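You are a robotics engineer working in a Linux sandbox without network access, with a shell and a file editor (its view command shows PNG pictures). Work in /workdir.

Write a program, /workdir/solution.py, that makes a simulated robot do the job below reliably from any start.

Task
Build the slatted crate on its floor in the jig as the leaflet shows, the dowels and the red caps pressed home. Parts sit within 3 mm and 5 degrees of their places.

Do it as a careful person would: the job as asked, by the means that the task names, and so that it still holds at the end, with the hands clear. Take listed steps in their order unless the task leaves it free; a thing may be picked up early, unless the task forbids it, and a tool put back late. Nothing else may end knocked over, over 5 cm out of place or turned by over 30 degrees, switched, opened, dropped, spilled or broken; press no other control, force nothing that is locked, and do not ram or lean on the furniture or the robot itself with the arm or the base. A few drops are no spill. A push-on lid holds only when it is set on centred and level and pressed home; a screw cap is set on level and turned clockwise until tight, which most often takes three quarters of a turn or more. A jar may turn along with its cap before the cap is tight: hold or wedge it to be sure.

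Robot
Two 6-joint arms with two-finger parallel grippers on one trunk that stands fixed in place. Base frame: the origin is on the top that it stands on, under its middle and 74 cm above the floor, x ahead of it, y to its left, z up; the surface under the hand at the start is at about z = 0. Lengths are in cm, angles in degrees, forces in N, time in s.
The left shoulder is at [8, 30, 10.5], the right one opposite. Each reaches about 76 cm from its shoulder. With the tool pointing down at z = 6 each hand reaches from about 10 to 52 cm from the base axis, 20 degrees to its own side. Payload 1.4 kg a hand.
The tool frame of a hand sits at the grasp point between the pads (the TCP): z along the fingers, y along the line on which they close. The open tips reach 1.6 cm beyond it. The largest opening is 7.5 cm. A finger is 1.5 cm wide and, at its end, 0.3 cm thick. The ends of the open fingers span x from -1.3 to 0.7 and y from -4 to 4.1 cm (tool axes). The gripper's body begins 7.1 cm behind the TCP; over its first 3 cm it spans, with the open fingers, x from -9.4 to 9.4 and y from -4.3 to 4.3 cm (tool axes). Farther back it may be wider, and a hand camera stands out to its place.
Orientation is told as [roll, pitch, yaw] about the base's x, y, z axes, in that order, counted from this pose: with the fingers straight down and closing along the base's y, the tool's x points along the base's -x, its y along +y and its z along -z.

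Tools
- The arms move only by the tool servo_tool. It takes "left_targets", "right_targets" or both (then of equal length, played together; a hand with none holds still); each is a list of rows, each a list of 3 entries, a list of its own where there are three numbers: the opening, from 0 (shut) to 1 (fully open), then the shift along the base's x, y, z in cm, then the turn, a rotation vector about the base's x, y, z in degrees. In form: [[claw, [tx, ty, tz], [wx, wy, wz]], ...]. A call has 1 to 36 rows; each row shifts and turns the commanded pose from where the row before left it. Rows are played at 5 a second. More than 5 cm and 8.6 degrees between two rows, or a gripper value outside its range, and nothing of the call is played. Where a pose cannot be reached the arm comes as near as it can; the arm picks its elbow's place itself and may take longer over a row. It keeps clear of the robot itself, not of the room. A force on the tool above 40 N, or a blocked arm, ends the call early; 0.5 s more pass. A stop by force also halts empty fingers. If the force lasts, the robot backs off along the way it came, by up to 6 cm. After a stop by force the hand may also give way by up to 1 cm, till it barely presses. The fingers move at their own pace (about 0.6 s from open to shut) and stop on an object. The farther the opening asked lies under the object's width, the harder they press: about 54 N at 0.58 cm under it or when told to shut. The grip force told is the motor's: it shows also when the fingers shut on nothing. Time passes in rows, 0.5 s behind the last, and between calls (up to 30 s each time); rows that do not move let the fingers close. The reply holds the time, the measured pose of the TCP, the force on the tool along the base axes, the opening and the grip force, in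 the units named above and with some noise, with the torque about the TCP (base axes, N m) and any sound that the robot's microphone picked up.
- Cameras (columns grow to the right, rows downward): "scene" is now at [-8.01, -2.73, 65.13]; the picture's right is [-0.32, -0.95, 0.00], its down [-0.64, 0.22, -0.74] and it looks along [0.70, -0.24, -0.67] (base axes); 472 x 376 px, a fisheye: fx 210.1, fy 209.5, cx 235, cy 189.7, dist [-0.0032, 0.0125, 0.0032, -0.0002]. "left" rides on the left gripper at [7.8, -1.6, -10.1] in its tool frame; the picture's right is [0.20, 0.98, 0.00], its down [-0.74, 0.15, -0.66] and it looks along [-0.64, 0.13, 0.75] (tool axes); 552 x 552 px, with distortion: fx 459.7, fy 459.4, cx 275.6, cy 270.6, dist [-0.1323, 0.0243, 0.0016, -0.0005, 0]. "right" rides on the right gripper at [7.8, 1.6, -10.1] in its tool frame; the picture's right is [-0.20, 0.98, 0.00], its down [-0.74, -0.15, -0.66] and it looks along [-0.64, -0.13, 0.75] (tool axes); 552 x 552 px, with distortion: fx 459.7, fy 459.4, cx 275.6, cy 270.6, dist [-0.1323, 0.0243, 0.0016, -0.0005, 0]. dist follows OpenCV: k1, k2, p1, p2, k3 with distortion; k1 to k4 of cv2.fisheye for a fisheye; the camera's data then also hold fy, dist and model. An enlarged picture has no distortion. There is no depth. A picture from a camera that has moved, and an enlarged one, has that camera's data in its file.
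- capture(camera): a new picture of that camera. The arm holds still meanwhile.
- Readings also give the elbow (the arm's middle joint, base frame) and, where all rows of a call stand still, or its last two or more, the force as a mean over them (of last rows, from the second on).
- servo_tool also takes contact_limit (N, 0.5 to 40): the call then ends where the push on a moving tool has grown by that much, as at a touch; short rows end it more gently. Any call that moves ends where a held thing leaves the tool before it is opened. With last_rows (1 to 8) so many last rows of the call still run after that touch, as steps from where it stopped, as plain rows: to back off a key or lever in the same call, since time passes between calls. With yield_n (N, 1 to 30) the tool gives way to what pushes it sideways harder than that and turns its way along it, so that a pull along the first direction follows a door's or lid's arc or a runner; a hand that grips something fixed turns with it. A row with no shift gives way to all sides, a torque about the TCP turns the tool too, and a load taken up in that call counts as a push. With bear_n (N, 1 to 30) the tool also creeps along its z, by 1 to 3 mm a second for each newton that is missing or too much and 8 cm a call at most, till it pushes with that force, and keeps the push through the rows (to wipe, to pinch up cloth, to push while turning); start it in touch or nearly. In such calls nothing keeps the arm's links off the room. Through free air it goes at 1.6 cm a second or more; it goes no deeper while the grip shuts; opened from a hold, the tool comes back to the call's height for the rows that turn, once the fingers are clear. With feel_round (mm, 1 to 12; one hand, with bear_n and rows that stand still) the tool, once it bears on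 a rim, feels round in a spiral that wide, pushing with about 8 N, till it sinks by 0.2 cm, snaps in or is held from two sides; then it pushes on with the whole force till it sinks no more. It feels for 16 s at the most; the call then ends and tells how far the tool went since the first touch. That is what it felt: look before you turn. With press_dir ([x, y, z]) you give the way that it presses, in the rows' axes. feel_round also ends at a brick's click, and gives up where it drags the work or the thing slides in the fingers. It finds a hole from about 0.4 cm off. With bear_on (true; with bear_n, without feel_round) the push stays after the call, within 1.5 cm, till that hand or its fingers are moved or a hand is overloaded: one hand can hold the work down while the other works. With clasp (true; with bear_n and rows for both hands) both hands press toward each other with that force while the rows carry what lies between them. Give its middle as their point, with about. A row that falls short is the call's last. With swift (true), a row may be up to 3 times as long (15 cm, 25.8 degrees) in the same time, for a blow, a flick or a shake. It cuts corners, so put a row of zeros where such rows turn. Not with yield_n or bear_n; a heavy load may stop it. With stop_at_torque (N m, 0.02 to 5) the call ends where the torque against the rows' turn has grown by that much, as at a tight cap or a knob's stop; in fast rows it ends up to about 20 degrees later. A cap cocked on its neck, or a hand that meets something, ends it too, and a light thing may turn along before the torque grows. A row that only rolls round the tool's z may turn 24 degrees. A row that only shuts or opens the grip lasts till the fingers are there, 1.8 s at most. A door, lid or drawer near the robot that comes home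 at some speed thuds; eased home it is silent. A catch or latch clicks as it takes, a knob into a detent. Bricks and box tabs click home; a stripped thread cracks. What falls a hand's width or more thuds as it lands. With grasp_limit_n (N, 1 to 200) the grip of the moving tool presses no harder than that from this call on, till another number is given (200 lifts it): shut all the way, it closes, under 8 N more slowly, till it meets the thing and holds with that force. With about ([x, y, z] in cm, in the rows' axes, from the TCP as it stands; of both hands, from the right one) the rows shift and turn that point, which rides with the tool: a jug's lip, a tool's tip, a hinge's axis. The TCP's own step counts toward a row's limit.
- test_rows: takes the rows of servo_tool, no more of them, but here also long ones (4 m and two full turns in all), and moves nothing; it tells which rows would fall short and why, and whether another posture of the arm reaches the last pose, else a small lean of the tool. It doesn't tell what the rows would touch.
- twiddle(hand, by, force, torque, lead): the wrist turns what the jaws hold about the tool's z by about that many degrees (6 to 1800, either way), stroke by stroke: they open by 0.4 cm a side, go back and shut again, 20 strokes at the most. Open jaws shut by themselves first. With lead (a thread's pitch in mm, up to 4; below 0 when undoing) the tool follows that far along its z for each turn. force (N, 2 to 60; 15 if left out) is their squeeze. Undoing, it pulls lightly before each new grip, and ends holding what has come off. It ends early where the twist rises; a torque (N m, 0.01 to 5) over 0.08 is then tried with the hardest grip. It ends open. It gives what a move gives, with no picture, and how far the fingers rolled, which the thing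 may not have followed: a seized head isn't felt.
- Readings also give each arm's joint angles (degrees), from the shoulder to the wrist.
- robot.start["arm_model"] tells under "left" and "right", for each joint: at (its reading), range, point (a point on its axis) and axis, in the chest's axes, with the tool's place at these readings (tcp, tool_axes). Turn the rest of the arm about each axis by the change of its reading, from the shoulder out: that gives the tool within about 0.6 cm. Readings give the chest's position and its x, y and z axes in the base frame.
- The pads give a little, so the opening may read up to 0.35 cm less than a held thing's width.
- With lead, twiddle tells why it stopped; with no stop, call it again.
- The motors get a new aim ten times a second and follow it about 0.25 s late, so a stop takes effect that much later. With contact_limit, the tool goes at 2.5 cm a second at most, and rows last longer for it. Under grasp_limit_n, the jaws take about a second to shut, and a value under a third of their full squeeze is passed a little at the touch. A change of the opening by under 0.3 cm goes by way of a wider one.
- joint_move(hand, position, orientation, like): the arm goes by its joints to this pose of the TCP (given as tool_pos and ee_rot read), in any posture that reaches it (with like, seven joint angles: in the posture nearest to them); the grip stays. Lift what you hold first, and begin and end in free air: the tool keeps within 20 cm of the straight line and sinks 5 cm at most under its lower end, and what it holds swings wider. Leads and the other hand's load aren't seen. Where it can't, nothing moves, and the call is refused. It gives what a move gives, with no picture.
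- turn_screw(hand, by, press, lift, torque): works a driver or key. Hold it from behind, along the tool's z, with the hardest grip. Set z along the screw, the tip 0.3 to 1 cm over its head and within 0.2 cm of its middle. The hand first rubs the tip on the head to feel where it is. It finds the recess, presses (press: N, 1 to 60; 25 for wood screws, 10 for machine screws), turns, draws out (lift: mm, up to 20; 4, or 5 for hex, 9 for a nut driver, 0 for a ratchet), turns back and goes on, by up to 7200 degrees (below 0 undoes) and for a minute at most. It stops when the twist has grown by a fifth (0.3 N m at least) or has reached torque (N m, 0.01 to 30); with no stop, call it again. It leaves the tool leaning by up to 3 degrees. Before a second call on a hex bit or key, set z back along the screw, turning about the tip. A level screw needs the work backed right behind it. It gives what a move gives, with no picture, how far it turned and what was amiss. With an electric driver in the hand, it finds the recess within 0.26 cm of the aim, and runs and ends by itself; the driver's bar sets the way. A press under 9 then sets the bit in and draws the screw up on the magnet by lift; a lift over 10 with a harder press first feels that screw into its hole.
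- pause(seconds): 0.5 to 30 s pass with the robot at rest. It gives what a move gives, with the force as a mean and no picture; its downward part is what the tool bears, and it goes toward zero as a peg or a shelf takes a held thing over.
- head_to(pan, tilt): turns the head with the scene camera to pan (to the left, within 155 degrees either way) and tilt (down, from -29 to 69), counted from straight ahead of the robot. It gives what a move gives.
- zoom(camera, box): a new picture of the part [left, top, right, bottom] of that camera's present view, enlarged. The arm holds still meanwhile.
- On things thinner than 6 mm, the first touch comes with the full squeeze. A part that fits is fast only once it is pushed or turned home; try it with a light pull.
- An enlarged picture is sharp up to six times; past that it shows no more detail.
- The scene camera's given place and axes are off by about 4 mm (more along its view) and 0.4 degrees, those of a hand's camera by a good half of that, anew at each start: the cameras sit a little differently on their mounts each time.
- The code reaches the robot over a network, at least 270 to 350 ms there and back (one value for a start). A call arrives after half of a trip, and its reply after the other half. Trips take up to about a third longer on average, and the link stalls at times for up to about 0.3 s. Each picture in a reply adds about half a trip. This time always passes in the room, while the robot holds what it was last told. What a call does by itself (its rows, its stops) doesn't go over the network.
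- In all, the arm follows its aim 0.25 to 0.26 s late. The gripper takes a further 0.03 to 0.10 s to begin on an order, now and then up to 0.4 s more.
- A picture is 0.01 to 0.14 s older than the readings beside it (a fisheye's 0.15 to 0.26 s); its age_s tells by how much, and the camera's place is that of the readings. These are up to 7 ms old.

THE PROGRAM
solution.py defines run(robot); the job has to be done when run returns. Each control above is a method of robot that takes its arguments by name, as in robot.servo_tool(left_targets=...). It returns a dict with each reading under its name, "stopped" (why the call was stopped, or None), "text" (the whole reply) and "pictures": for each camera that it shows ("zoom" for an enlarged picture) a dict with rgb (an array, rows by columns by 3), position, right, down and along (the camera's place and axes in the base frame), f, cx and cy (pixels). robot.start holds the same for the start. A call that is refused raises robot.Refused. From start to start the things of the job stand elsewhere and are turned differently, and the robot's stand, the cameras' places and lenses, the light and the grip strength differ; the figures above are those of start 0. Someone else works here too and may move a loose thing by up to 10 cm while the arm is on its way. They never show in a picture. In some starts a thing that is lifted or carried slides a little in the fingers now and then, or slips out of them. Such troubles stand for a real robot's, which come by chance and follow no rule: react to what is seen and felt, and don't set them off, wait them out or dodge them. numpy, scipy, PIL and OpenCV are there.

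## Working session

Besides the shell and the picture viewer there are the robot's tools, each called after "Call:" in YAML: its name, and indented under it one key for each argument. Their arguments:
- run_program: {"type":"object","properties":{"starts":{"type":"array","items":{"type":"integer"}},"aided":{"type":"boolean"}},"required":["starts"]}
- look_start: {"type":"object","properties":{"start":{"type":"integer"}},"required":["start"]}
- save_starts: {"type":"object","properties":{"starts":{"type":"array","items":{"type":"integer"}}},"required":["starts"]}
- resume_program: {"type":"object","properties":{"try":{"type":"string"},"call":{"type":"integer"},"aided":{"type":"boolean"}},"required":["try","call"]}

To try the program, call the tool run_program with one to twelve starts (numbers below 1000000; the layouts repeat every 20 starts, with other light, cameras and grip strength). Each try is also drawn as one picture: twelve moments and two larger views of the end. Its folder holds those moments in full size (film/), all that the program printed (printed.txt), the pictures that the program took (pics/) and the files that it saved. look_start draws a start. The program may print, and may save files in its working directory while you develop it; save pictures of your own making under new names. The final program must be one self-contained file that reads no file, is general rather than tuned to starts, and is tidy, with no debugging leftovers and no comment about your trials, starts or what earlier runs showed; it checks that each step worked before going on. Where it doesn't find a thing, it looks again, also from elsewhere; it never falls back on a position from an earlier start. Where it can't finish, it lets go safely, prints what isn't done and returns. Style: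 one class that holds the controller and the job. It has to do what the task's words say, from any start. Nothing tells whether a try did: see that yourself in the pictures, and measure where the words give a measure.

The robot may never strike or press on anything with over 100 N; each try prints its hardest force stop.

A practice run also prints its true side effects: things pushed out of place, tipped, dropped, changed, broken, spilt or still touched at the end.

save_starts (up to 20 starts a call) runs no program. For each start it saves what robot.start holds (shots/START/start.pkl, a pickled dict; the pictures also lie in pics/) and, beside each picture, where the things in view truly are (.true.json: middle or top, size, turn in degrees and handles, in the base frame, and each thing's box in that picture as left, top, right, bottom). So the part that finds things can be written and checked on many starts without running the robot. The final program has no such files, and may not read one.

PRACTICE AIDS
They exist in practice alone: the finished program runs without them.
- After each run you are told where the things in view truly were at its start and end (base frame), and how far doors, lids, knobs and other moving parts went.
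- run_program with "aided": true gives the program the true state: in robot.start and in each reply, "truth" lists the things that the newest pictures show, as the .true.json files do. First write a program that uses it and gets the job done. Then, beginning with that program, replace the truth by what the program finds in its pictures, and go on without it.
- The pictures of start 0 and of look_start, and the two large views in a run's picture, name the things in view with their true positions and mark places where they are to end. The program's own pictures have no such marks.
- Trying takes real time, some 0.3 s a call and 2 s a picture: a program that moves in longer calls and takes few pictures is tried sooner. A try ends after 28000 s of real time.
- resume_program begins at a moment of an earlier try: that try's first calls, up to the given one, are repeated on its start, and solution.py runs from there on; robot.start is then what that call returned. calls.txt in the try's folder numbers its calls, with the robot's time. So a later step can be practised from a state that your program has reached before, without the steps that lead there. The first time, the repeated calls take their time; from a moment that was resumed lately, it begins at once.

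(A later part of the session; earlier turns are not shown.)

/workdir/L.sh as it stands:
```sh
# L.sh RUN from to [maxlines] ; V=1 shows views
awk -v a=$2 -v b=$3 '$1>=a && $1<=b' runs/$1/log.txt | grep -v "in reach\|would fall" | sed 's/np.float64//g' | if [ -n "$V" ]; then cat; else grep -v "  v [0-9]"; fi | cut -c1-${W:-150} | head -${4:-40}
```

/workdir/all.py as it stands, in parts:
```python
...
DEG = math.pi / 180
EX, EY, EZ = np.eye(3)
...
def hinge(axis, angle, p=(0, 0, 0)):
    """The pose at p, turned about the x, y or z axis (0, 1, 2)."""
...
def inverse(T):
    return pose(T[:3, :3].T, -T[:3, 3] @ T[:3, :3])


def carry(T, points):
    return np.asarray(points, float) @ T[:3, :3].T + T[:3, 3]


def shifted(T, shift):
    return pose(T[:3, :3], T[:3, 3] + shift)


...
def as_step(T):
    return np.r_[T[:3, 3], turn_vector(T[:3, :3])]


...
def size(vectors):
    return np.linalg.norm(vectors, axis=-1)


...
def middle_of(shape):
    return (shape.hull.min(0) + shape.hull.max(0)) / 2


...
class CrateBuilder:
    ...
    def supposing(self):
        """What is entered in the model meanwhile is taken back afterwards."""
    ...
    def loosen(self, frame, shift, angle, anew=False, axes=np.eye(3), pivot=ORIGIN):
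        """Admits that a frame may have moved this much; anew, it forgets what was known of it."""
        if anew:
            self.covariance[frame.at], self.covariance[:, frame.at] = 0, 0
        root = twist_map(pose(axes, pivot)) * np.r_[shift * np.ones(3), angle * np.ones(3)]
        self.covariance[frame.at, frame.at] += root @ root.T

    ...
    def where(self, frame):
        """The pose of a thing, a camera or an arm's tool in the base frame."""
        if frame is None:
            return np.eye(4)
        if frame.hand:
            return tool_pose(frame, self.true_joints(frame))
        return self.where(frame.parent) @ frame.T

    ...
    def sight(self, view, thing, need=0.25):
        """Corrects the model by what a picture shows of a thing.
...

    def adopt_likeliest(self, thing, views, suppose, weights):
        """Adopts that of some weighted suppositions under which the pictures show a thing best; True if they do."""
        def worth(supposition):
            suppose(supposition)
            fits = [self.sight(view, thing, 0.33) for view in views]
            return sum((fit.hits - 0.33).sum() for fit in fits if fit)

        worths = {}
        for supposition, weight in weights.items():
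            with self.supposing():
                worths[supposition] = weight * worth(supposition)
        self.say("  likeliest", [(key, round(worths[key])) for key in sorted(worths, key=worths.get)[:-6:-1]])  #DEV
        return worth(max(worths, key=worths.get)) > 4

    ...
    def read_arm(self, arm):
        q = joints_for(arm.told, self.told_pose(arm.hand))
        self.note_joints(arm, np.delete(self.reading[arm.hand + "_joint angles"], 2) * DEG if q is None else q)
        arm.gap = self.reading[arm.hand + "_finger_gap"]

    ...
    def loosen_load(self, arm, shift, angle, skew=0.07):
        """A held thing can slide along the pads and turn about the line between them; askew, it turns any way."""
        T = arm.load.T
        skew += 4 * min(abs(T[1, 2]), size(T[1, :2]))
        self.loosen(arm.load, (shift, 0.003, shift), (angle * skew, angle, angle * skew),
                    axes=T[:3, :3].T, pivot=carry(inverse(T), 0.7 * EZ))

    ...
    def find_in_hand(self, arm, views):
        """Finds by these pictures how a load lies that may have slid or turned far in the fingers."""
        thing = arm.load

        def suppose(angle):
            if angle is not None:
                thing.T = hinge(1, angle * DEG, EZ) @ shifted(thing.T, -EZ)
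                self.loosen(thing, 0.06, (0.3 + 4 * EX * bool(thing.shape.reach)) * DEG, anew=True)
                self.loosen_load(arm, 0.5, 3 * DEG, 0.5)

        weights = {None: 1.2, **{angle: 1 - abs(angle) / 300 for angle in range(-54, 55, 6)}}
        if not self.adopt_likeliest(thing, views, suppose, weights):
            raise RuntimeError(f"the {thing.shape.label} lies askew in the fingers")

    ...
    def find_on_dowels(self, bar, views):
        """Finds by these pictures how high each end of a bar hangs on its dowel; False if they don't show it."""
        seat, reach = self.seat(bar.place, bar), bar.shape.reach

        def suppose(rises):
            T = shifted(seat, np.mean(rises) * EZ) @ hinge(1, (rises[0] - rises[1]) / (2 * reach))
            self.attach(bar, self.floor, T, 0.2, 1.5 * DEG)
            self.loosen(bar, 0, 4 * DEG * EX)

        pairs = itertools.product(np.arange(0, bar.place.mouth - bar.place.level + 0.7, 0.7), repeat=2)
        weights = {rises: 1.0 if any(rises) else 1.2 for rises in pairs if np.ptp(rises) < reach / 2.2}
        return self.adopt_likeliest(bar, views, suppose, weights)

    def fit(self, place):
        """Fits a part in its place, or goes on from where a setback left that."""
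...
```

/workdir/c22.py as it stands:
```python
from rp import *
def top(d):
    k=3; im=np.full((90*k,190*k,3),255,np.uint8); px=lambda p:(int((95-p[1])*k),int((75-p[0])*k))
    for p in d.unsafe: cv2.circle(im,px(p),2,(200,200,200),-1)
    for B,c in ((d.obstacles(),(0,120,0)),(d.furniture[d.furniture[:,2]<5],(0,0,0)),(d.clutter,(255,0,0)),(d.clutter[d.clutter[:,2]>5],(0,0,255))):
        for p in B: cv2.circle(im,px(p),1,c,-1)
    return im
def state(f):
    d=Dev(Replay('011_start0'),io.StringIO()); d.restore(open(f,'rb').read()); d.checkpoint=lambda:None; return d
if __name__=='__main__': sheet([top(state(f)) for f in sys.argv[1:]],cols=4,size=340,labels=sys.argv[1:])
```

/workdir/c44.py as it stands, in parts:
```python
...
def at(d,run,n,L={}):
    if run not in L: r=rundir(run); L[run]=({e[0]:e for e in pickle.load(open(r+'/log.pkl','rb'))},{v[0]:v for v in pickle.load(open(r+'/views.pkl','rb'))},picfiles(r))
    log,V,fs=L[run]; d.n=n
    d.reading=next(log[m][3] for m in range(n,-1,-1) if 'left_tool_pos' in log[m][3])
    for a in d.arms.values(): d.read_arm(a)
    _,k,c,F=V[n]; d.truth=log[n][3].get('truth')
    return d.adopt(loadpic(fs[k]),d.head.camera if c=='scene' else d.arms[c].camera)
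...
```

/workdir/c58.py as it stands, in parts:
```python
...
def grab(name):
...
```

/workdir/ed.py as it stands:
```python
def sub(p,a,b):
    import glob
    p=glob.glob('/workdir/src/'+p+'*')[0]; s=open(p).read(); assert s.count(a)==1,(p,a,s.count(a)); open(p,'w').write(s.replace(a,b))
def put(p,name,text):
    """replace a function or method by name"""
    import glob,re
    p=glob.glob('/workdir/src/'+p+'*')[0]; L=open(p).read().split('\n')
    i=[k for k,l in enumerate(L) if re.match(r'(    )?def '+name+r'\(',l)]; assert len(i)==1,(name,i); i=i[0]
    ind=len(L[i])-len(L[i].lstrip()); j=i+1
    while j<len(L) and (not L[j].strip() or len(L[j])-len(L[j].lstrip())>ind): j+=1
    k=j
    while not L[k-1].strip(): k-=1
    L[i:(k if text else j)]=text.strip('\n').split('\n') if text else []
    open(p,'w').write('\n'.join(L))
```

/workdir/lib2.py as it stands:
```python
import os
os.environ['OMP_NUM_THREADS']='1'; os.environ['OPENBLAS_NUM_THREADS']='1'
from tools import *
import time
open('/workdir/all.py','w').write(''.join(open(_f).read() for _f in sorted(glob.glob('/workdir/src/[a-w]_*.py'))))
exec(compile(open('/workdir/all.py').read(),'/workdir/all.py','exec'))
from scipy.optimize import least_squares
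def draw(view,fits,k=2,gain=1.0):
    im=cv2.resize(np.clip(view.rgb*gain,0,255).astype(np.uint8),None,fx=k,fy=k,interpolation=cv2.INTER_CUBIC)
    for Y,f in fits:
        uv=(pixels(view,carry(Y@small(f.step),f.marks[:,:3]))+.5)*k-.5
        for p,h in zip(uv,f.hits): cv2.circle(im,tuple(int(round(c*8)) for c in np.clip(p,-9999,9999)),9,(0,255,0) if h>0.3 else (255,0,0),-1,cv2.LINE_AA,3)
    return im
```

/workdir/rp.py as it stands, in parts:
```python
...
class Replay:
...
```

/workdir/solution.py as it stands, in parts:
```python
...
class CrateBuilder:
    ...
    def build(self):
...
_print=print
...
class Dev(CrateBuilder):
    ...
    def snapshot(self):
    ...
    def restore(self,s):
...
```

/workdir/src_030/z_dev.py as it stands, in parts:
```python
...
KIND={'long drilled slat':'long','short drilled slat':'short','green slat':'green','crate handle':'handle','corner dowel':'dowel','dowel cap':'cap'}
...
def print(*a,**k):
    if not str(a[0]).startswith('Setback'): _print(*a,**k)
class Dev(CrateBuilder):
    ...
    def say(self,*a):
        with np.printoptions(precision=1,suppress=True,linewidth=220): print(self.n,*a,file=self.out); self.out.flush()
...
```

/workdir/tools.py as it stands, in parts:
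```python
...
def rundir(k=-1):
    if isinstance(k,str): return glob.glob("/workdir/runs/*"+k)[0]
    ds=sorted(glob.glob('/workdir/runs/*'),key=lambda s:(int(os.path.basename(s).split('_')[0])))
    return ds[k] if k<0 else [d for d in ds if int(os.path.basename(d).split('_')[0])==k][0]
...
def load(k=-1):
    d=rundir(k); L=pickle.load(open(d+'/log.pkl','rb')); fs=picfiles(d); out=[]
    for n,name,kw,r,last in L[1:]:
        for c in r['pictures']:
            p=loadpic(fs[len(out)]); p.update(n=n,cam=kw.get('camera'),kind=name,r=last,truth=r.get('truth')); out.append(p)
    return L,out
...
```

View /workdir/v/a.png

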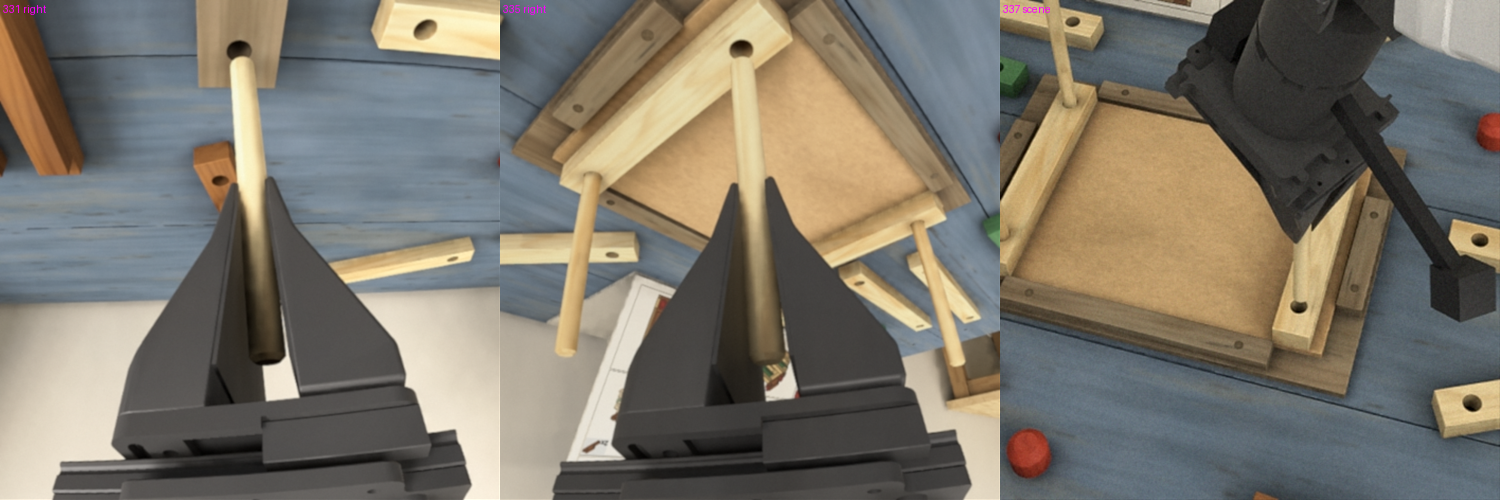

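```bash
cd /workdir; cat rp.py; sed -n 1,200p src/c_vis.py; for f in runs/0{22,23,24,25,26,27,30}_*/log.txt; do n=$(grep -c "  in hand\|  likeliest" $f); [ $n -gt 0 ] && echo -n "$(basename $(dirname $f)):$n($(grep "  in hand\|  likeliest" $f | cut -d' ' -f1 | uniq | head -6| tr '\n' ',')) "; done
```

```text
from lib2 import *
import io
exec(compile(open('/workdir/src/z_dev.py').read(),'/workdir/src/z_dev.py','exec'))
class End(BaseException): pass
class Replay:
    class Refused(Exception): pass
    def __init__(s,name):
        s.d=rundir(name); s.L=pickle.load(open(s.d+'/log.pkl','rb')); s.fs=picfiles(s.d); s.k=0; s.p=0; s.stop=1e9
        s.start=dict(s.L[0][3]); s.start['pictures']={c:loadpic(f) for c in ('scene','left','right') for f in glob.glob(s.d+f'/pics/000_{c}.png')}
    def __getattr__(s,control):
        def f(**kw):
            if s.k+1>=len(s.L) or s.k>=s.stop or s.L[s.k+1][1]!=control: raise End(s.k,control)
            s.k+=1; r=dict(s.L[s.k][3]); P={}
            for c,p in r['pictures'].items(): P[c]={**p,'rgb':np.array(Image.open(s.fs[s.p]).convert('RGB'))}; s.p+=1
            r['pictures']=P; return r
        return f
def truth(s):
    th={}
    for f in glob.glob(f'/workdir/shots/{s}/pics/*true.json'):
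        for t in json.load(open(f))['things']: th[(t['name'],tuple(t['centre']))]=t
    return list(th.values())
def replay(name,stop=1e9,keep=True,out=None):
    r=Replay(name); r.stop=stop; d=Dev(r,out or io.StringIO()); d.checkpoint=lambda:None; V=[]; ad=d.adopt
    def adopt(*a):
        v=ad(*a)
        if keep: V.append(v)
        return v
    d.adopt=adopt
    try: d.build()
    except (End,RuntimeError) as e: print('end',repr(e))
    return d,V
def render(chart):
    t=np.nan_to_num(chart.tint,nan=-9); im=np.full(t.shape[:2]+(3,),255,np.uint8)
    for c,col in (('table',(70,90,160)),('paper',(200,200,200)),('brown',(120,60,10)),('wood',(230,200,120)),('green',(0,160,0)),('red',(255,0,0))): im[has_colour(t,c)]=col
    im[t[...,0]==-9]=0
    for h in chart_holes(chart): cv2.circle(im,tuple(int(x) for x in ((h[:2]-CHART_LOW)/CELL)[::-1]),4,(255,0,255),2)
    return im[::-1,::-1]

# ---------------------------------------------------------------- cameras and edges

OPPONENT = np.array([[1 / 3, 1 / 3, 1 / 3], [0.7, -0.7, 0], [0.4, 0.4, -0.8]], np.float32)


def make_view(picture):
    axes = np.array([picture["right"], picture["down"], picture["along"]]).T
    told = pose(Rotation.from_matrix(axes).as_matrix(), picture["position"])
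    return Record(rgb=np.asarray(picture["rgb"], np.uint8), cache={}, told=told, T=told,
                  focal=np.array([picture["f"], picture.get("fy", picture["f"])], float),
                  centre=np.array([picture["cx"], picture["cy"]], float),
                  model=picture.get("model"), dist=picture.get("dist"))


def tones_of(view):
    """The picture as brightness and two colour contrasts."""
    if "tones" not in view.cache:
        view.cache["tones"] = cv2.GaussianBlur(cv2.transform(view.rgb.astype(np.float32), OPPONENT), (0, 0), 0.7)
    return view.cache["tones"]


def pixels(view, rays):
    """Where points, given in the camera's frame, fall in the picture."""
    k = view.dist
    if view.model == "fisheye":
        angle = np.arctan2(size(rays[..., :2]), rays[..., 2])[..., None]
        flat = unit(rays[..., :2]) * angle * np.polyval([k[3], k[2], k[1], k[0], 1], angle ** 2)
    else:
        flat = rays[..., :2] / np.maximum(rays[..., 2:], 1e-3)
        if view.model:
            x, y = flat[..., :1], flat[..., 1:]
            square = np.minimum(x * x + y * y, 4)
            flat = flat * (1 + square * (k[0] + square * (k[1] + square * k[4])) + 2 * (k[2] * y + k[3] * x))
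            flat = flat + square * [k[3], k[2]]
    return flat * view.focal + view.centre


def project(view, points):
    return pixels(view, carry(inverse(view.T), points))


def in_frame(view, uv, border=3):
    return ((uv > border) & (uv < np.array(view.rgb.shape[1::-1]) - 1 - border)).all(-1)


def sample(image, uv):
    uv = np.clip(uv, -1e4, 1e4).astype(np.float32)
    return cv2.remap(image, uv, None, cv2.INTER_LINEAR, borderMode=cv2.BORDER_REPLICATE)


def edge_worth(step, brightness):
    """From 0 to 1: how clear a step in tone across two pixels is."""
    contrast = np.maximum(step / (brightness + 25) - 0.02, 0)
    return contrast / (contrast + 0.06)


def edge_field(view, blur):
    """Edge strength with its doubled direction, smeared out for a coarse search."""
    if 0 not in view.cache:
        gx, gy = (cv2.Sobel(tones_of(view), -1, *order) / 4 for order in ((1, 0), (0, 1)))
        field = np.dstack([(gx * gx - gy * gy).sum(2), 2 * (gx * gy).sum(2)])
        view.cache[0] = unit(field) * edge_worth(np.sqrt(size(field)), tones_of(view)[..., 0])[..., None] ** 2
    if blur not in view.cache:
        view.cache[blur] = cv2.GaussianBlur(view.cache[0], (0, 0), blur) * (math.hypot(blur, 1.5) / 1.5)
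    return view.cache[blur]


def linearise(view, Y, marks):
    """Pixels of the marks at pose Y, their edges' normals, and their motion per step of Y."""
    R = Y[:3, :3]
    rays = carry(Y, marks[:, :3])
    uv = pixels(view, rays + 0.01 * np.r_[[[0, 0, 0]], R.T][:, None])
    slide = (uv[1:] - uv[0]).transpose(1, 2, 0) / 0.01
    along = unit(np.einsum("nij,nj->ni", slide, marks[:, 3:6]))
    return uv[0], along[:, ::-1] * [1, -1], np.concatenate([slide, np.cross(marks[:, None, :3], slide)], 2)


def nearest_edges(view, uv, normals, spread):
    """For each mark the offset of the likeliest edge along its normal, and that edge's worth."""
    offsets = np.arange(-2.5 * spread - 2, 2.5 * spread + 2.1, 0.5)
    lines = uv[:, None] + offsets[:, None] * normals[:, None]
    along = (normals[:, ::-1] * [1.2, -1.2])[:, None]
    tones = (sample(tones_of(view), lines + along) + sample(tones_of(view), lines - along)) / 2
    steps = size(tones[:, 4:] - tones[:, :-4])
    before, here, after = steps[:, :-2], steps[:, 1:-1], steps[:, 2:]
    worth = edge_worth(here, tones[:, 3:-3, 0]) * ((here >= before) & (here > after))
    offsets = offsets[3:-3]
    best = np.arange(len(uv)), (worth * np.exp(-0.5 * (offsets / spread) ** 2)).argmax(1)
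    bend = np.maximum(2 * here[best] - before[best] - after[best], 1e-3)
    return offsets[best[1]] + np.clip((after[best] - before[best]) / bend, -1, 1) / 4, worth[best]


def refine(view, Y, prior, marks, step, spreads):
    """Pulls the marks onto the picture's edges, from the pose Y plus a step."""
    line = marks[:, 6].astype(int)
    for spread in spreads:
        uv, normals, motion = linearise(view, Y @ small(step), marks)
        offset, worth = nearest_edges(view, uv, normals, spread)
        worth = worth * in_frame(view, uv)
        rows = np.einsum("ni,nij->nj", normals, motion)
        target = offset + rows @ step
        shared = 0.3 ** 2 + (0.012 * size(rows[:, :3])) ** 2
        trust = worth / (0.4 ** 2 + shared * np.bincount(line, worth)[line] / 2)
        for scale in (spread, spread * 0.6):
            agree = 1 / (1 + ((target - rows @ step) / scale) ** 2) ** 2
            weighted = rows.T * trust * agree
            step = np.linalg.solve(weighted @ rows + prior, weighted @ target)
    hits = worth * np.exp(-0.5 * ((target - rows @ step) / 0.9) ** 2)
    root = np.sqrt(trust * agree)
    return Record(step=step, rows=rows * root[:, None], target=target * root, hits=hits, marks=marks,
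                  support=hits.mean(), surprise=step @ prior @ step)


def fit_outline(view, Y, covariance, marks_at):
    """Fits an outline whose pose in the camera's frame is about Y. None if too little of it shows."""
    marks = marks_at(Y)
    if len(marks) < 12:
        return None
    covariance = covariance + 1e-9 * np.eye(6)
    prior = np.linalg.inv(covariance)
    uv, normals, motion = linearise(view, Y, marks)
    rows = np.einsum("ni,nij->nj", normals, motion)
    doubt = math.sqrt(((rows @ covariance) * rows).sum(1).max())
    blur = int(np.clip(round(doubt / 5), 1, 7))
    starts = [np.zeros(6)]
    if doubt > 1.5:
        draws = np.random.default_rng(0).normal(0, 1.3, (int(np.clip(150 * doubt, 400, 4000)), 6))
        steps = draws @ np.linalg.cholesky(covariance).T
        some = slice(None, None, len(marks) // 100 + 1)
        facing = np.c_[normals[some, 0] ** 2 - normals[some, 1] ** 2, 2 * normals[some].prod(1)]
        spots = uv[some] + (steps @ motion[some].reshape(-1, 6).T).reshape(len(steps), -1, 2)
        score = np.clip((sample(edge_field(view, blur), spots) * facing).sum(2), 0, 1).mean(1)
        moves = steps @ rows[some].T
        for _ in range(3 if doubt < 6 else 7):
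            best = score.argmax()
            starts.append(steps[best])
            score[np.abs(moves - moves[best]).max(1) < 2 + 2 * blur] = -1
    spreads = [s for s in (10, 6, 3.5) if s < 2.5 * blur] + [2, 1.3]
    fit = max((refine(view, Y, prior, marks, start, spreads) for start in starts),
              key=lambda fit: fit.support - 0.008 * fit.surprise)
    marks = marks_at(Y @ small(fit.step)) if doubt > 1.5 else marks
    return refine(view, Y, prior, marks, fit.step, [1.3, 1.3]) if len(marks) >= 12 else None


def ends_agree(shape, fit):
    """False if a bar's fit rests on its sides alone while one of its ends should be in view."""
    crosswise = np.abs(fit.marks[:, 3]) < 0.8
    ends = [fit.hits[crosswise & (end * fit.marks[:, 0] > shape.reach - 1)] for end in (1, -1)]
    return not shape.reach or all(len(hits) < 14 or hits.mean() > 0.2 for hits in ends)


def best_support(sightings):
    """How well the best of some pictures shows a thing; fully if none can tell."""
    return max((fit.support if fit else 0.0 for fit in sightings if fit is not None), default=1.0)


def shown_marks(view, Y, lines, screen):
    """Point, direction and line number of each mark that is in the picture and not behind the screen."""
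    marks = np.concatenate([np.c_[line, np.full(len(line), k)] for k, line in enumerate(lines)])
    marks = marks[in_frame(view, pixels(view, carry(Y, marks[:, :3])))]
    return marks[~hidden(screen, np.zeros(3), carry(Y, marks[:, :3]))]

027_start501:22(97,105,128,135,157,164,) 027_start502:1(601,) 027_start503:10(92,101,164,176,206,216,) 027_start504:7(142,166,173,359,366,378,) 027_start507:1(629,) 027_start509:4(295,426,531,537,) 027_start512:5(295,302,309,318,340,) 027_start516:1(538,) 027_start519:7(103,139,172,205,238,270,) 030_start603:3(93,103,929,) 030_start604:19(307,308,314,315,323,324,) 030_start606:6(336,337,341,348,354,355,) 030_start609:2(531,537,) 030_start611:1(1098,) 030_start612:2(757,899,) 030_start614:3(377,386,403,) 030_start618:1(382,) 
```

```bash
cd /workdir; mkdir -p ev; cat > grab.py <<'E'
# grab.py RUN... : replays with the run's own code and saves the state at the first find_in_hand calls of each step
import sys,re,types,importlib.util
from rp import *
def own(run):
    m=types.ModuleType('solution'); sys.modules['solution']=m; exec(compile(open(rundir(run)+'/solution.py').read(),'sol','exec'),m.__dict__); return m
def resume(m,run,n):
    r=Replay(run); d=m.Dev(r,io.StringIO()); d.restore(open(r.d+f'/state{n}.pkl','rb').read()); d.checkpoint=d.save=lambda:None
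    r.k=d.n=n; r.p=d.npic=sum(len(e[3]['pictures']) for e in r.L[1:n+1]); d.survey=lambda:None; return r,d
if __name__=='__main__':
  for run in sys.argv[1:]:
    lines=open(rundir(run)+'/log.txt').read().split('\n'); m=own(run); starts=[]; cur=None
    for l in lines:
        if re.match(r'\d+ (fit|rake) ',l): cur=int(l.split()[0])
        if ('  in hand' in l or '  likeliest' in l) and cur not in starts: starts.append(cur)
    for n in starts[:4]:
        r,d=resume(m,run,n); f=d.find_in_hand; c=[0]
        def g(arm,views):
            c[0]+=1
            pickle.dump((run,d.n,arm.hand,[v.n for v in views],d.snapshot()),open(f'ev/{run}_{d.n}_{c[0]}.pkl','wb')); _print(run,n,d.n,arm.load.shape.name)
            raise End
        d.find_in_hand=g
        try: d.build()
        except End as e:
            if not c[0]: _print(run,n,'diverged',e)
E
(timeout 560 python grab.py 027_start50{1,2,3,4,7,9} 027_start51{2,6,9} > o1.txt 2>&1 &  timeout 560 python grab.py 030_start60{3,4,6,9} 030_start61{1,2,4,8} > o2.txt 2>&1; wait); cat o1.txt o2.txt | cut -c1-100 | tr '\n' ';'
```

```text
Traceback (most recent call last):;  File "/workdir/grab.py", line 22, in <module>;    try: d.build();         ~~~~~~~^^;  File "sol", line 2691, in build;  File "sol", line 2675, in assemble;  File "sol", line 2658, in persist;  File "sol", line 2210, in rake_out;  File "sol", line 2775, in g;  File "sol", line 2181, in rake;  File "sol", line 2775, in g;  File "sol", line 1958, in pick;  File "sol", line 1958, in <genexpr>;  File "sol", line 1419, in allows;  File "sol", line 2724, in ask;  File "sol", line 1379, in ask;  File "/workdir/rp.py", line 12, in f;    if s.k+1>=len(s.L) or s.k>=s.stop or s.L[s.k+1][1]!=control: raise End(s.k,control);                                                                 ^^^^^^^^^^^^^^^^^^^^^^;rp.End: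 (83, 'test_rows');;During handling of the above exception, another exception occurred:;;Traceback (most recent call last):;  File "/workdir/grab.py", line 24, in <module>;    if not c[0]: _print(run,n,'diverged',e);                 ^^^^^^;NameError: name '_print' is not defined. Did you mean: 'print'?;Traceback (most recent call last):;  File "/workdir/grab.py", line 22, in <module>;    try: d.build();         ~~~~~~~^^;  File "sol", line 2758, in build;  File "sol", line 2739, in assemble;  File "sol", line 2721, in persist;  File "sol", line 2240, in rake_out;  File "sol", line 2843, in g;  File "sol", line 2219, in rake;  File "sol", line 2045, in check_load;  File "/workdir/grab.py", line 19, in g;    pickle.dump((run,d.n,arm.hand,[v.n for v in views],d.snapshot()),open(f'ev/{run}_{d.n}_{c[0]}.pk;                                                       ~~~~~~~~~~^^;  File "sol", line 2815, in snapshot;AttributeError: Can't get local object 'resume.<locals>.<lambda>';
```

```bash
cd /workdir; python - <<'E'
s=open('grab.py').read()
s=s.replace("d.checkpoint=d.save=lambda:None","m.Dev.checkpoint=m.Dev.save=lambda s:None").replace("def g(arm,views):","def g(d,arm,views):").replace("d.find_in_hand=g","m.Dev.find_in_hand=g").replace("_print","print").replace("; f=d.find_in_hand","")
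s=s.replace("""cur=int(l.split()[0])""","""cur=int(l.split()[0])""")
s=s.replace("    r.k=d.n=n;","""    if any(l.startswith(f'{n} rake') for l in open(r.d+'/log.txt')):
        while r.L[n][1]=='test_rows': n-=1
    r.k=d.n=n;""")
open('grab.py','w').write(s)
E
rm -f ev/*; (timeout 560 python grab.py 027_start50{1,2,3,4,7,9} 027_start51{2,6,9} > o1.txt 2>&1 &  timeout 560 python grab.py 030_start60{3,4,6,9} 030_start61{1,2,4,8} > o2.txt 2>&1; wait); cat o1.txt o2.txt | cut -c1-100 | tail -40 | tr '\n' ';'
```

```text
027_start501 80 97 long;027_start501 117 128 long;027_start501 146 diverged (147, 'zoom');027_start501 631 672 green;027_start502 544 601 short;027_start503 77 92 long;027_start503 153 164 long;027_start503 191 206 long;027_start503 399 424 dowel;027_start504 123 142 long;027_start504 153 diverged (160, 'servo_tool');027_start504 343 359 dowel;027_start504 474 489 short;027_start507 612 629 short;027_start509 243 295 dowel;027_start509 400 426 short;027_start509 508 531 green;027_start512 280 295 dowel;027_start512 327 340 long;027_start516 522 538 green;027_start519 80 103 long;027_start519 118 139 long;027_start519 152 172 long;027_start519 185 205 long;030_start603 77 93 long;030_start603 913 929 cap;030_start604 294 307 dowel;030_start604 368 diverged (368, 'servo_tool');030_start606 323 336 dowel;030_start606 349 diverged (349, 'servo_tool');030_start609 512 531 green;030_start611 1072 diverged (1072, 'test_rows');030_start612 741 757 long;030_start612 885 899 handle;030_start614 350 diverged (350, 'servo_tool');030_start618 366 382 short;
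```

```bash
cd /workdir; cat > ev1.py <<'E'
from c44 import *
import types
sys.modules['solution']=sys.modules['__main__']
def load(f):
    run,n,hand,ns,s=pickle.load(open(f,'rb')); d=Dev(Replay('011_start0'),io.StringIO()); d.restore(s); d.checkpoint=lambda:None
    V={k:at(d,run,k) for k in sorted(ns)}; return d,d.arms[hand],[V[k] for k in ns]
def err(d,t,views):
    c=carry(d.where(t),middle_of(t.shape)); C=[c-x['centre'] for v in views for x in v.truth or [] if KIND.get(x['name'])==t.shape.name]
    return min(size(c) for c in C) if C else -1
if __name__=='__main__':
  for f in sorted(glob.glob('ev/*.pkl'))[int(sys.argv[1])::2]:
    d,arm,views=load(f); thing=arm.load; T0=thing.T.copy(); R=[]; e0=err(d,thing,views)
    for angle in [None,*range(-54,55,6)]:
        with d.supposing():
            if angle is not None:
                thing.T = hinge(1, angle * DEG, EZ) @ shifted(thing.T, -EZ)
                d.loosen(thing, 0.06, (0.3 + 4 * EX * bool(thing.shape.reach)) * DEG, anew=True)
                d.loosen_load(arm, 0.5, 3 * DEG, 0.5)
            fits=[d.sight(v,thing,0.1) for v in views]; st=as_step(inverse(T0)@thing.T)
            R.append((sum((x.hits-0.25).sum() for x in fits if x),angle,' '.join(f'{x.support*100:.0f}/{len(x.marks)}' if x else str(x)[0] for x in fits),round(err(d,thing,views),1),round(size(st[:3]),1),round(size(st[3:])/DEG)))
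    b=max(R[1:],key=lambda r:r[0]); F=lambda r:f'{r[0]:.0f} [{r[2]}] e{r[3]} d{r[4]}/{r[5]}'
    print(f[12:-6],thing.shape.name,f'e{e0:.1f} | stay',F(R[0]),'| best',b[1],F(b),flush=True)
E
(timeout 560 python ev1.py 0 > o1.txt 2>&1 &  timeout 560 python ev1.py 1 > o2.txt 2>&1; wait); sort o1.txt o2.txt | cut -c1-170
```

```text
501_128 long e0.3 | stay 2 [F 30/28] e0.4 d0.1/1 | best 6 41 [73/62 63/29] e0.1 d0.1/3
501_672 green e0.1 | stay 20 [37/79 36/72 33/27] e0.2 d0.0/1 | best -6 76 [66/81 75/69 58/26] e0.1 d0.0/3
501_97 long e0.5 | stay 0 [N F F] e0.5 d0.0/0 | best 6 45 [N 77/55 74/34] e0.2 d0.4/8
502_601 short e0.1 | stay 30 [50/68 N 54/44] e0.1 d0.0/0 | best 12 26 [66/28 N 56/45] e0.1 d0.0/0
503_164 long e0.4 | stay 0 [F F] e0.4 d0.0/0 | best -6 43 [79/51 77/29] e0.3 d0.5/10
503_206 long e0.6 | stay 0 [31/48 17/34] e0.5 d0.2/2 | best 0 23 [75/44 27/35] e0.3 d0.2/3
503_424 dowel e0.1 | stay 31 [73/40 53/34 30/42] e0.1 d0.0/0 | best 18 32 [72/43 59/35 F] e0.1 d0.8/9
503_92 long e0.4 | stay 28 [63/45 55/37] e0.2 d0.5/6 | best -24 43 [75/49 73/39] e0.1 d0.2/8
504_142 long e0.6 | stay 1 [27/43 F] e0.4 d0.3/2 | best 18 36 [69/47 74/32] e0.0 d0.6/9
504_359 dowel e0.1 | stay 29 [53/63 42/69] e0.1 d0.0/0 | best 0 34 [53/63 49/70] e0.1 d0.0/1
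504_489 short e0.3 | stay -9 [17/48 15/54] e0.5 d0.2/1 | best 30 48 [75/55 58/60] e0.1 d0.2/28
507_629 short e0.2 | stay 56 [49/71 58/71 58/45] e0.1 d0.0/0 | best -12 66 [55/72 60/71 60/54] e0.0 d0.1/2
509_295 dowel e0.6 | stay 16 [47/25 57/32] e0.6 d0.0/0 | best -6 16 [41/24 65/32] e0.1 d0.6/1
509_426 short e0.2 | stay 24 [36/71 F 54/53] e0.2 d0.0/0 | best -6 71 [54/71 66/78 61/51] e0.1 d0.2/2
509_531 green e0.3 | stay 0 [N F F] e0.3 d0.0/0 | best 0 7 [N 59/20 F] e0.1 d0.3/10
512_295 dowel e0.2 | stay 26 [N 66/57 28/64] e0.2 d0.0/0 | best 0 27 [N 67/57 29/65] e0.2 d0.0/1
512_340 long e0.1 | stay 21 [82/16 72/25 F] e0.1 d0.0/0 | best -12 26 [80/26 71/25 F] e0.2 d0.1/2
516_538 green e0.3 | stay 30 [38/66 44/63 72/19] e0.3 d0.0/0 | best 6 61 [64/71 64/63 73/19] e0.1 d0.3/2
519_103 long e0.5 | stay 0 [N N F] e0.5 d0.0/0 | best 0 17 [N N 78/33] e0.2 d0.5/6
519_139 long e0.5 | stay 0 [N F] e0.5 d0.0/0 | best -6 24 [82/12 76/33] e0.0 d0.5/6
519_172 long e0.4 | stay 0 [N F] e0.4 d0.0/0 | best 6 17 [N 77/33] e0.1 d0.4/5
519_205 long e0.4 | stay 0 [N F] e0.4 d0.0/0 | best 6 17 [N 77/33] e0.1 d0.4/6
603_929 cap e-1.0 | stay 20 [75/19 N 72/23] e-1 d0.0/0 | best 12 20 [41/19 70/13 67/26] e-1 d0.2/8
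603_93 long e0.3 | stay 0 [26/37 F] e0.3 d0.1/1 | best -6 36 [71/48 85/24] e0.1 d0.4/10
604_307 dowel e0.1 | stay 14 [42/59 31/65] e0.0 d0.0/0 | best 0 26 [50/66 38/71] e1.1 d1.2/2
606_336 dowel e0.2 | stay 16 [41/58 35/63] e0.1 d0.0/0 | best 0 23 [44/64 40/74] e1.1 d1.2/1
609_531 green e0.5 | stay 0 [N N F] e0.5 d0.0/0 | best 0 6 [N 57/20 25/23] e0.6 d0.7/11
612_757 long e0.7 | stay 65 [59/73 69/70 56/29] e0.1 d0.6/1 | best 0 77 [64/76 73/70 75/27] e0.1 d0.6/2
612_899 handle e0.1 | stay 58 [53/88 48/46 61/65] e0.1 d0.0/0 | best 12 67 [60/101 50/46 58/62] e0.1 d0.0/1
618_382 short e0.0 | stay 32 [49/72 N 61/40] e0.0 d0.0/0 | best 0 36 [53/73 N 66/38] e0.0 d0.1/1
```

```bash
cd /workdir; python - <<'E'
from ed import *
put('k_','adopt_likeliest','''    def adopt_likeliest(self, thing, views, suppose, hurdles):
        """Adopts that supposition under which the pictures show a thing best, over its hurdle; True if they do."""
        def worth(supposition):
            suppose(supposition)
            fits = [self.sight(view, thing, hurdles[supposition]) for view in views]
            return sum((fit.hits - hurdles[supposition]).sum() for fit in fits if fit)

        worths = {}
        for supposition in hurdles:
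            with self.supposing():
                worths[supposition] = worth(supposition)
        self.say("  likeliest", [(key, round(worths[key])) for key in sorted(worths, key=worths.get)[:-6:-1]])  #DEV
        return worth(max(worths, key=worths.get)) > 4
''')
sub('n_','''        weights = {None: 1.2, **{angle: 1 - abs(angle) / 300 for angle in range(-54, 55, 6)}}
        if not self.adopt_likeliest(thing, views, suppose, weights):''','''        hurdles = {None: 0.2, **{angle: 0.33 + abs(angle) / 700 for angle in range(-54, 55, 6)}}
        if not self.adopt_likeliest(thing, views, suppose, hurdles):''')
sub('p_','''        weights = {rises: 1.0 if any(rises) else 1.2 for rises in pairs if np.ptp(rises) < reach / 2.2}
        return self.adopt_likeliest(bar, views, suppose, weights)''','''        hurdles = {rises: 0.33 if any(rises) else 0.25 for rises in pairs if np.ptp(rises) < reach / 2.2}
        return self.adopt_likeliest(bar, views, suppose, hurdles)''')
E
cat > ev2.py <<'E'
from ev1 import *
for f in sorted(glob.glob('ev/*.pkl'))[int(sys.argv[1])::2]:
    d,arm,views=load(f); t=arm.load; T0=t.T.copy(); e0=err(d,t,views)
    try: d.find_in_hand(arm,views); ok=''
    except RuntimeError: ok='ASKEW'
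    st=as_step(inverse(T0)@t.T); print(f[12:-6],t.shape.name[0],f'{e0:.1f}>{err(d,t,views):.1f}/{size(st[3:])/DEG:.0f}',ok,end='; ')
E
(timeout 560 python ev2.py 0 > o1.txt 2>&1 &  timeout 560 python ev2.py 1 > o2.txt 2>&1; wait); cat o1.txt o2.txt | tail -5; echo; sh L.sh 030_start603 70 125 16; W=200 sh L.sh 030_start603 985 1005 8; W=130 sh L.sh 030_start603 1100 1165 12
```

```text
501_128 l 0.3>0.1/3 ; 501_97 l 0.5>0.2/8 ; 503_164 l 0.4>0.3/10 ; 503_424 d 0.1>0.1/0 ; 504_142 l 0.6>0.0/9 ; 504_489 s 0.3>0.1/28 ; 509_295 d 0.6>0.6/0 ; 509_531 g 0.3>0.1/10 ; 512_340 l 0.1>0.1/0 ; 519_103 l 0.5>0.2/6 ; 519_172 l 0.4>0.1/5 ; 603_929 c -1.0>-1.0/0 ; 604_307 d 0.1>0.0/0 ; 609_531 g 0.5>0.4/9 ; 612_899 h 0.1>0.1/0 ; 501_672 g 0.1>0.1/3 ; 502_601 s 0.1>0.1/0 ; 503_206 l 0.6>0.8/3 ; 503_92 l 0.4>0.0/7 ; 504_359 d 0.1>0.1/0 ; 507_629 s 0.2>0.1/0 ; 509_426 s 0.2>0.1/2 ; 512_295 d 0.2>0.2/0 ; 516_538 g 0.3>0.1/2 ; 519_139 l 0.5>0.0/6 ; 519_205 l 0.4>0.1/5 ; 603_93 l 0.3>0.1/10 ; 606_336 d 0.2>0.1/0 ; 612_757 l 0.7>0.1/1 ; 618_382 s 0.0>0.0/0 ; 
77    slow plan_fetch 9
77    slow plan_rake 9
77 rake 4 t 156.4
77 pick left long [32.4 33.7  0.8] cost 11.8 gap 4.4 at [-1.7  0.   1.3] pitch/roll [15.  0.] q [-11.   6. 122.  50. 105.  79.]
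86   rake 10.76793079670573 [  4.8 -17.9   0. ] [10.9 -8.1  3.6] [ 5.2 -6.6  3.6] [2.5 9.4 2.1]
93   likeliest [(-6, 31), (-12, 30), (0, 29), (-18, 28), (-24, 26)]
97 set_down left
103   likeliest [(-12, 9), (-6, 7), (-18, 7), (54, 0), (48, 0)]
110 locate cap [  0.  -16.6   0. ]
111    ! ["left hand out of reach, approached as far as the arm can: row 1 (row 1: the arm would meet the robot's body; short by 1.3 cm and 1.0 degree
112 SETBACK the left arm stopped (out of reach) @ rake_out find_lost locate park travel go_along follow play
112 fit [('dowel', [0], -1.6)] === t 249.0 real 261
118 pick right dowel [ 23.7 -41.3   0.6] cost 2.4 gap 4.4 at [0.  0.  8.2] pitch/roll [35.7  0.9] q [-29. -40. 142.  44. 100.  13.]
986     v load [(0.72), None]
986   upright [0.5 0.2]
992   home [None, (0.58), None] [ 0.7  0.1 -0.5] [ 0.7  0.2 -0.5]
992 fit [('cap', [2], 9.6)] === t 1747.4 real 2393
992 pick right cap [ 28. -16.   0.] cost 4.4 gap 4.4 at [-0.2 -0.6  2.1] pitch/roll [40.  0.] q [ 18. -17. 147.  27.  57. -50.]
997 SETBACK the cap isn't where it was @ fit deliver fetch pick check_lying
997 fit [('cap', [2], 9.6)] === t 1757.9 real 2405
998 locate cap [  0.  -16.6   0. ]
1113    slow plan_fetch 7
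1127    slow plan_fetch 6
1127 pick left cap [  4.9 -17.9   0. ] cost 3.2 gap 4.4 at [0.3 0.6 2.1] pitch/roll [39.9 -0.6] q [ 86.  25. 104.  13.  74. -21.]
1135    ! ["stopped in row 5 (left hand): the force on the tool passed its limit at 45 N (the readings are from after the stop) (h
1135 SETBACK the left arm stopped (stopped in row 5 (left hand): the force on the tool passed its limit at 45 N (the readings are 
1135 fit [('cap', [3], 9.6)] === t 1959.0 real 2672
1154    slow plan_fetch 8
1154 pick right cap [  4.8 -17.8  -0.1] cost 3.7 gap 3.5999999999999996 at [0.1 0.2 2.2] pitch/roll [-15.1   0.4] q [ 88.  -4. 137
1163    ! ["stopped in row 7 (right hand): the force on the tool passed its limit at 46 N (the readings are from after the stop) (
1163 SETBACK the right arm stopped (stopped in row 7 (right hand): the force on the tool passed its limit at 46 N (the readings ar
1163 fit [('cap', [3], 9.6)] === t 1994.8 real 2701
```

```bash
cd /workdir; V=1 W=110 sh L.sh 030_start603 86 111 14; W=130 sh L.sh 030_start603 999 1126 200 | grep -v "settled\|v load\|line_up\|feed\|press\|insert\|entered"| head -20; python vv.py 030_start603 93 94 103 raw=1 cols=3 size=500
```

```text
86   rake 10.76793079670573 [  4.8 -17.9   0. ] [10.9 -8.1  3.6] [ 5.2 -6.6  3.6] [2.5 9.4 2.1]
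93   likeliest [(-6, 31), (-12, 30), (0, 29), (-18, 28), (-24, 26)]
93     v 90 l l12:6X26 l12:6X26 l12:80/17 l12:85 l12:84 l12:85 l12:85 l12:82 l12:62/10 l12:40/19 l12:14/13X23 
94     v 94 s s8:77 l12:72 c14:84 | l12[0,-1,-1] d17[-1,-1,0] d18[0,-2,0] d19[0,-1,0] d20[0,-2,0]
97 set_down left
103   likeliest [(-12, 9), (-6, 7), (-18, 7), (54, 0), (48, 0)]
103     v 100 l l12:5X25 l12:5X25 l12:84 l12:81 l12:71/9 l12:35/13X28 l12:24/9X34 l12:26/15X36 l12:26/19X38 l1
108     v 108 l g5:64 l6:66 l12:74 | d17[-1,-2,0] d18[0,-2,0] d19[-1,-2,0] d20[0,-2,0]
110     v 110 l c14:9/10X42 | d17[-1,-2,0] d18[0,-2,0] d19[-1,-2,0] d20[0,-2,0]
110 locate cap [  0.  -16.6   0. ]
111    ! ["left hand out of reach, approached as far as the arm can: row 1 (row 1: the arm would meet the robo
1007   located cap 33.396414350869506 [  4.9 -17.9   0.1] [1. 0. 0.] [-0. -0.  1.] 0.635044158425509
1007 locate cap [ 28.  -15.9   0. ]
1012   located cap 34.16787748722302 [ 31.1 -21.2   0.1] [ 1. -0. -0.] [ 0. -0.  1.] 0.6790613902125473
1023    slow plan_fetch 8
1023 pick left cap [ 31.1 -21.2   0.1] cost 2.8 gap 4.4 at [0.5 0.1 2.2] pitch/roll [29.9  0. ] q [62. 55. 51. 45. 88. -3.]
1053   upright [-0.4 -0.8]
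1060   home [(0.72), (0.77), (0.68)] [0.3 0.1 3.2] [0.3 0.2 3.3]
1060 pick left cap [29.2  9.9 12.7] cost 0.3 gap 4.4 at [-0.   0.2  2.1] pitch/roll [10.1 -0.1] q [38. 10. 88. 74. 96. 38.]
1073    ! ['heard: snap']
1076   upright [0.3 0.1]
1081   home [(0.47), (0.44)] [ 0.2  0.3 -0.3] [ 0.2  0.3 -0.3]
1081 fit [('cap', [3], 9.6)] === t 1926.0 real 2643
1096    slow plan_fetch 7
1113    slow plan_fetch 7
```

View /workdir/v/a.png

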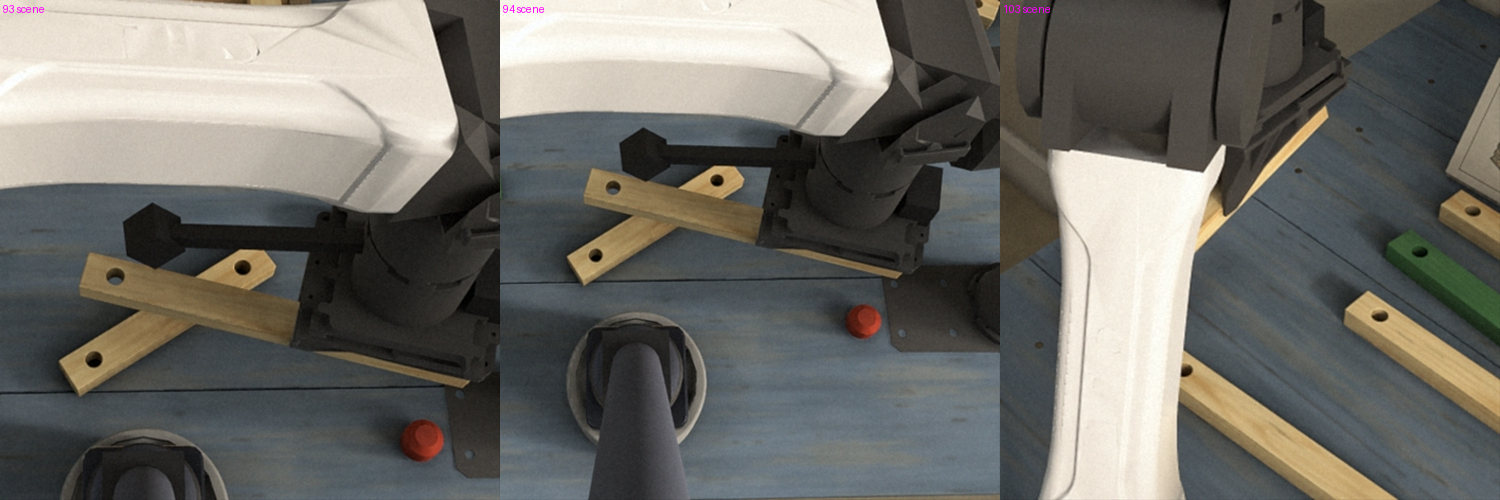

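```bash
cd /workdir; grep -n -A16 "^def stand_balls\|^def elbow_room\|^def own_balls" src/*.py | cut -d- -f3- | grep -v "^$" | head -60; cat > t6.py <<'E'
from ev1 import *
np.set_printoptions(precision=1,suppress=True)
for f in ['030_start603_93','027_start503_92','027_start503_164','027_start503_206','027_start501_97','027_start504_142','027_start519_103']:
    d,arm,views=load(f'ev/{f}_1.pkl'); t=arm.load; run=f.rsplit('_',1)[0]
    def ends(): return sorted([carry(d.where(t),(e*12,0,-0.8)) for e in (1,-1)],key=lambda p:p[2])
    a=ends(); T0=t.T.copy(); d.find_in_hand(arm,views); b=ends(); print(f,'before',*a,'after',*b,'tool',d.where(arm)[:3,3])
    if '603' in f:
        L=pickle.load(open(rundir(run)+'/log.pkl','rb'))
        for e in L[86:103]:
            if 'left_targets' in e[2] and e[1]=='servo_tool':
                d.reading=e[3]; d.read_arm(arm); print(e[0],len(e[2]['left_targets']),*ends(),e[3]['left_wrist_force'],e[3]['left_ft_torque'])
E
python t6.py
```

```text
src/a_geo.py:334:def own_balls(links):
    """Balls that cover the shoulder, the upper arm and, the last three, the elbow: what a hand can meet."""
    return np.r_[balls_at(carry(links[0], [(1.2, -1.3, -0.3), (1.2, 1.3, -0.3)]), 4.0),
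                 balls_at(carry(links[1], np.outer(np.arange(0, 26, 3.5), EZ)), 3.3),
                 balls_at(carry(links[2], np.outer((0.1, 0.3, 0.5), FOREARM_END)), 4.0)]
src/a_geo.py:341:def elbow_room(points):
    """How far points on the table are outside the zone round the arms' feet in which no hand can grip."""
    offsets = np.abs([(points - foot)[..., :2] for foot in FOOT.values()])
    return np.minimum(size((offsets - PLATE_HALF).clip(0)) - 3.2, size(offsets) - 11.6).min(0)
@lru_cache(maxsize=None)
src/a_geo.py:348:def stand_balls():
    """Balls that cover the scene camera's mast and the arms' feet, from the rim of each plate up to its column."""
    points = lattice((-2.7, -9, 0), (2.7, 9, 5.4), 0.9)
    rise = points[:, 2] / COLUMN_HEIGHT
    beyond = np.abs(points[:, :2]) - np.outer(1 - rise, PLATE_HALF)
    depth = PLATE_HALF[0] * rise - size(beyond.clip(0)) - beyond.max(1).clip(None, 0)
    feet = [points[(depth > 0.8) & (depth < 1.75)] + foot for foot in FOOT.values()]
    columns = [lattice((0, 0, 3), (0, 0, 7), 2) + foot for foot in FOOT.values()]
    return np.r_[balls_at(np.concatenate(feet + [circle(20) * 4.3 + EZ]), 1.0),
                 balls_at(np.concatenate(columns + [np.linspace((0, 0, 3), (-13, 0, 60), 20)]), 3.6)]
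030_start603_93 before [  8.  -19.3   3.6] [14.   3.4  8.7] after [  8.  -19.7   5.4] [14.1  3.5  6.1] tool [ 10.5 -10.    7.8]
88 36 [14.8  6.   8.2] [ 15.5 -18.    9.3] [-1.6, 6.4, -2.2] [-0.01, -0.07, 0.03]
89 10 [  8.  -19.7   5.4] [14.1  3.5  6.1] [-0.5, 5.5, 2.0] [-0.32, 0.05, 0.1]
95 9 [  8.  -19.2   1.5] [14.   3.5  6.4] [0.4, 1.8, 16.5] [-0.53, 0.3, -0.02]
96 15 [  2.6 -16.8   0.3] [8.9 5.5 6.3] [0.6, 5.9, 0.6] [0.27, -0.15, -0.12]
97 8 [  3.6 -18.3   3. ] [9.7 4.5 7.5] [-0.4, -7.6, 0.2] [-0.03, -0.06, 0.06]
98 36 [44.8 51.   4.7] [20.8 50.9  4.7] [0.2, -0.1, 1.0] [-0.05, 0.0, -0.02]
99 1 [44.8 51.   4.7] [20.8 50.9  4.7] [1.9, 0.4, 1.4] [-0.01, 0.03, -0.04]
027_start503_92 before [  5.7 -21.5   3.6] [22.4 -4.7  7.7] after [  5.7 -21.8   5.4] [22.5 -4.6  6.6] tool [ 15.6 -11.7   8.1]
027_start503_164 before [  9.2 -19.9   1.9] [24.5 -2.8  9. ] after [  9.1 -20.2   4.5] [25.  -2.5  7.4] tool [ 18.1 -10.1   8.2]
027_start503_206 before [ 10.4 -22.4   2.8] [25.1 -4.5  9. ] after [ 10.9 -22.6   4. ] [25.  -4.   9.4] tool [ 18.8 -11.8   8.5]
027_start501_97 before [ 8.5 20.1  3.2] [20.1  0.2 10. ] after [ 8.2 20.7  5.2] [19.9  0.1  8.6] tool [14.8  9.1  9.2]
027_start504_142 before [ 9.  77.8  4.2] [ 9.1 53.8  4.7] after [ 9.1 77.3  3. ] [ 9.1 53.7  7.1] tool [ 9.1 67.5  6.6]
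027_start519_103 before [19.5 74.2  4.5] [10.5 52.   4.6] after [19.5 74.   3.7] [10.3 51.9  6.4] tool [16.5 66.7  6.4]
```

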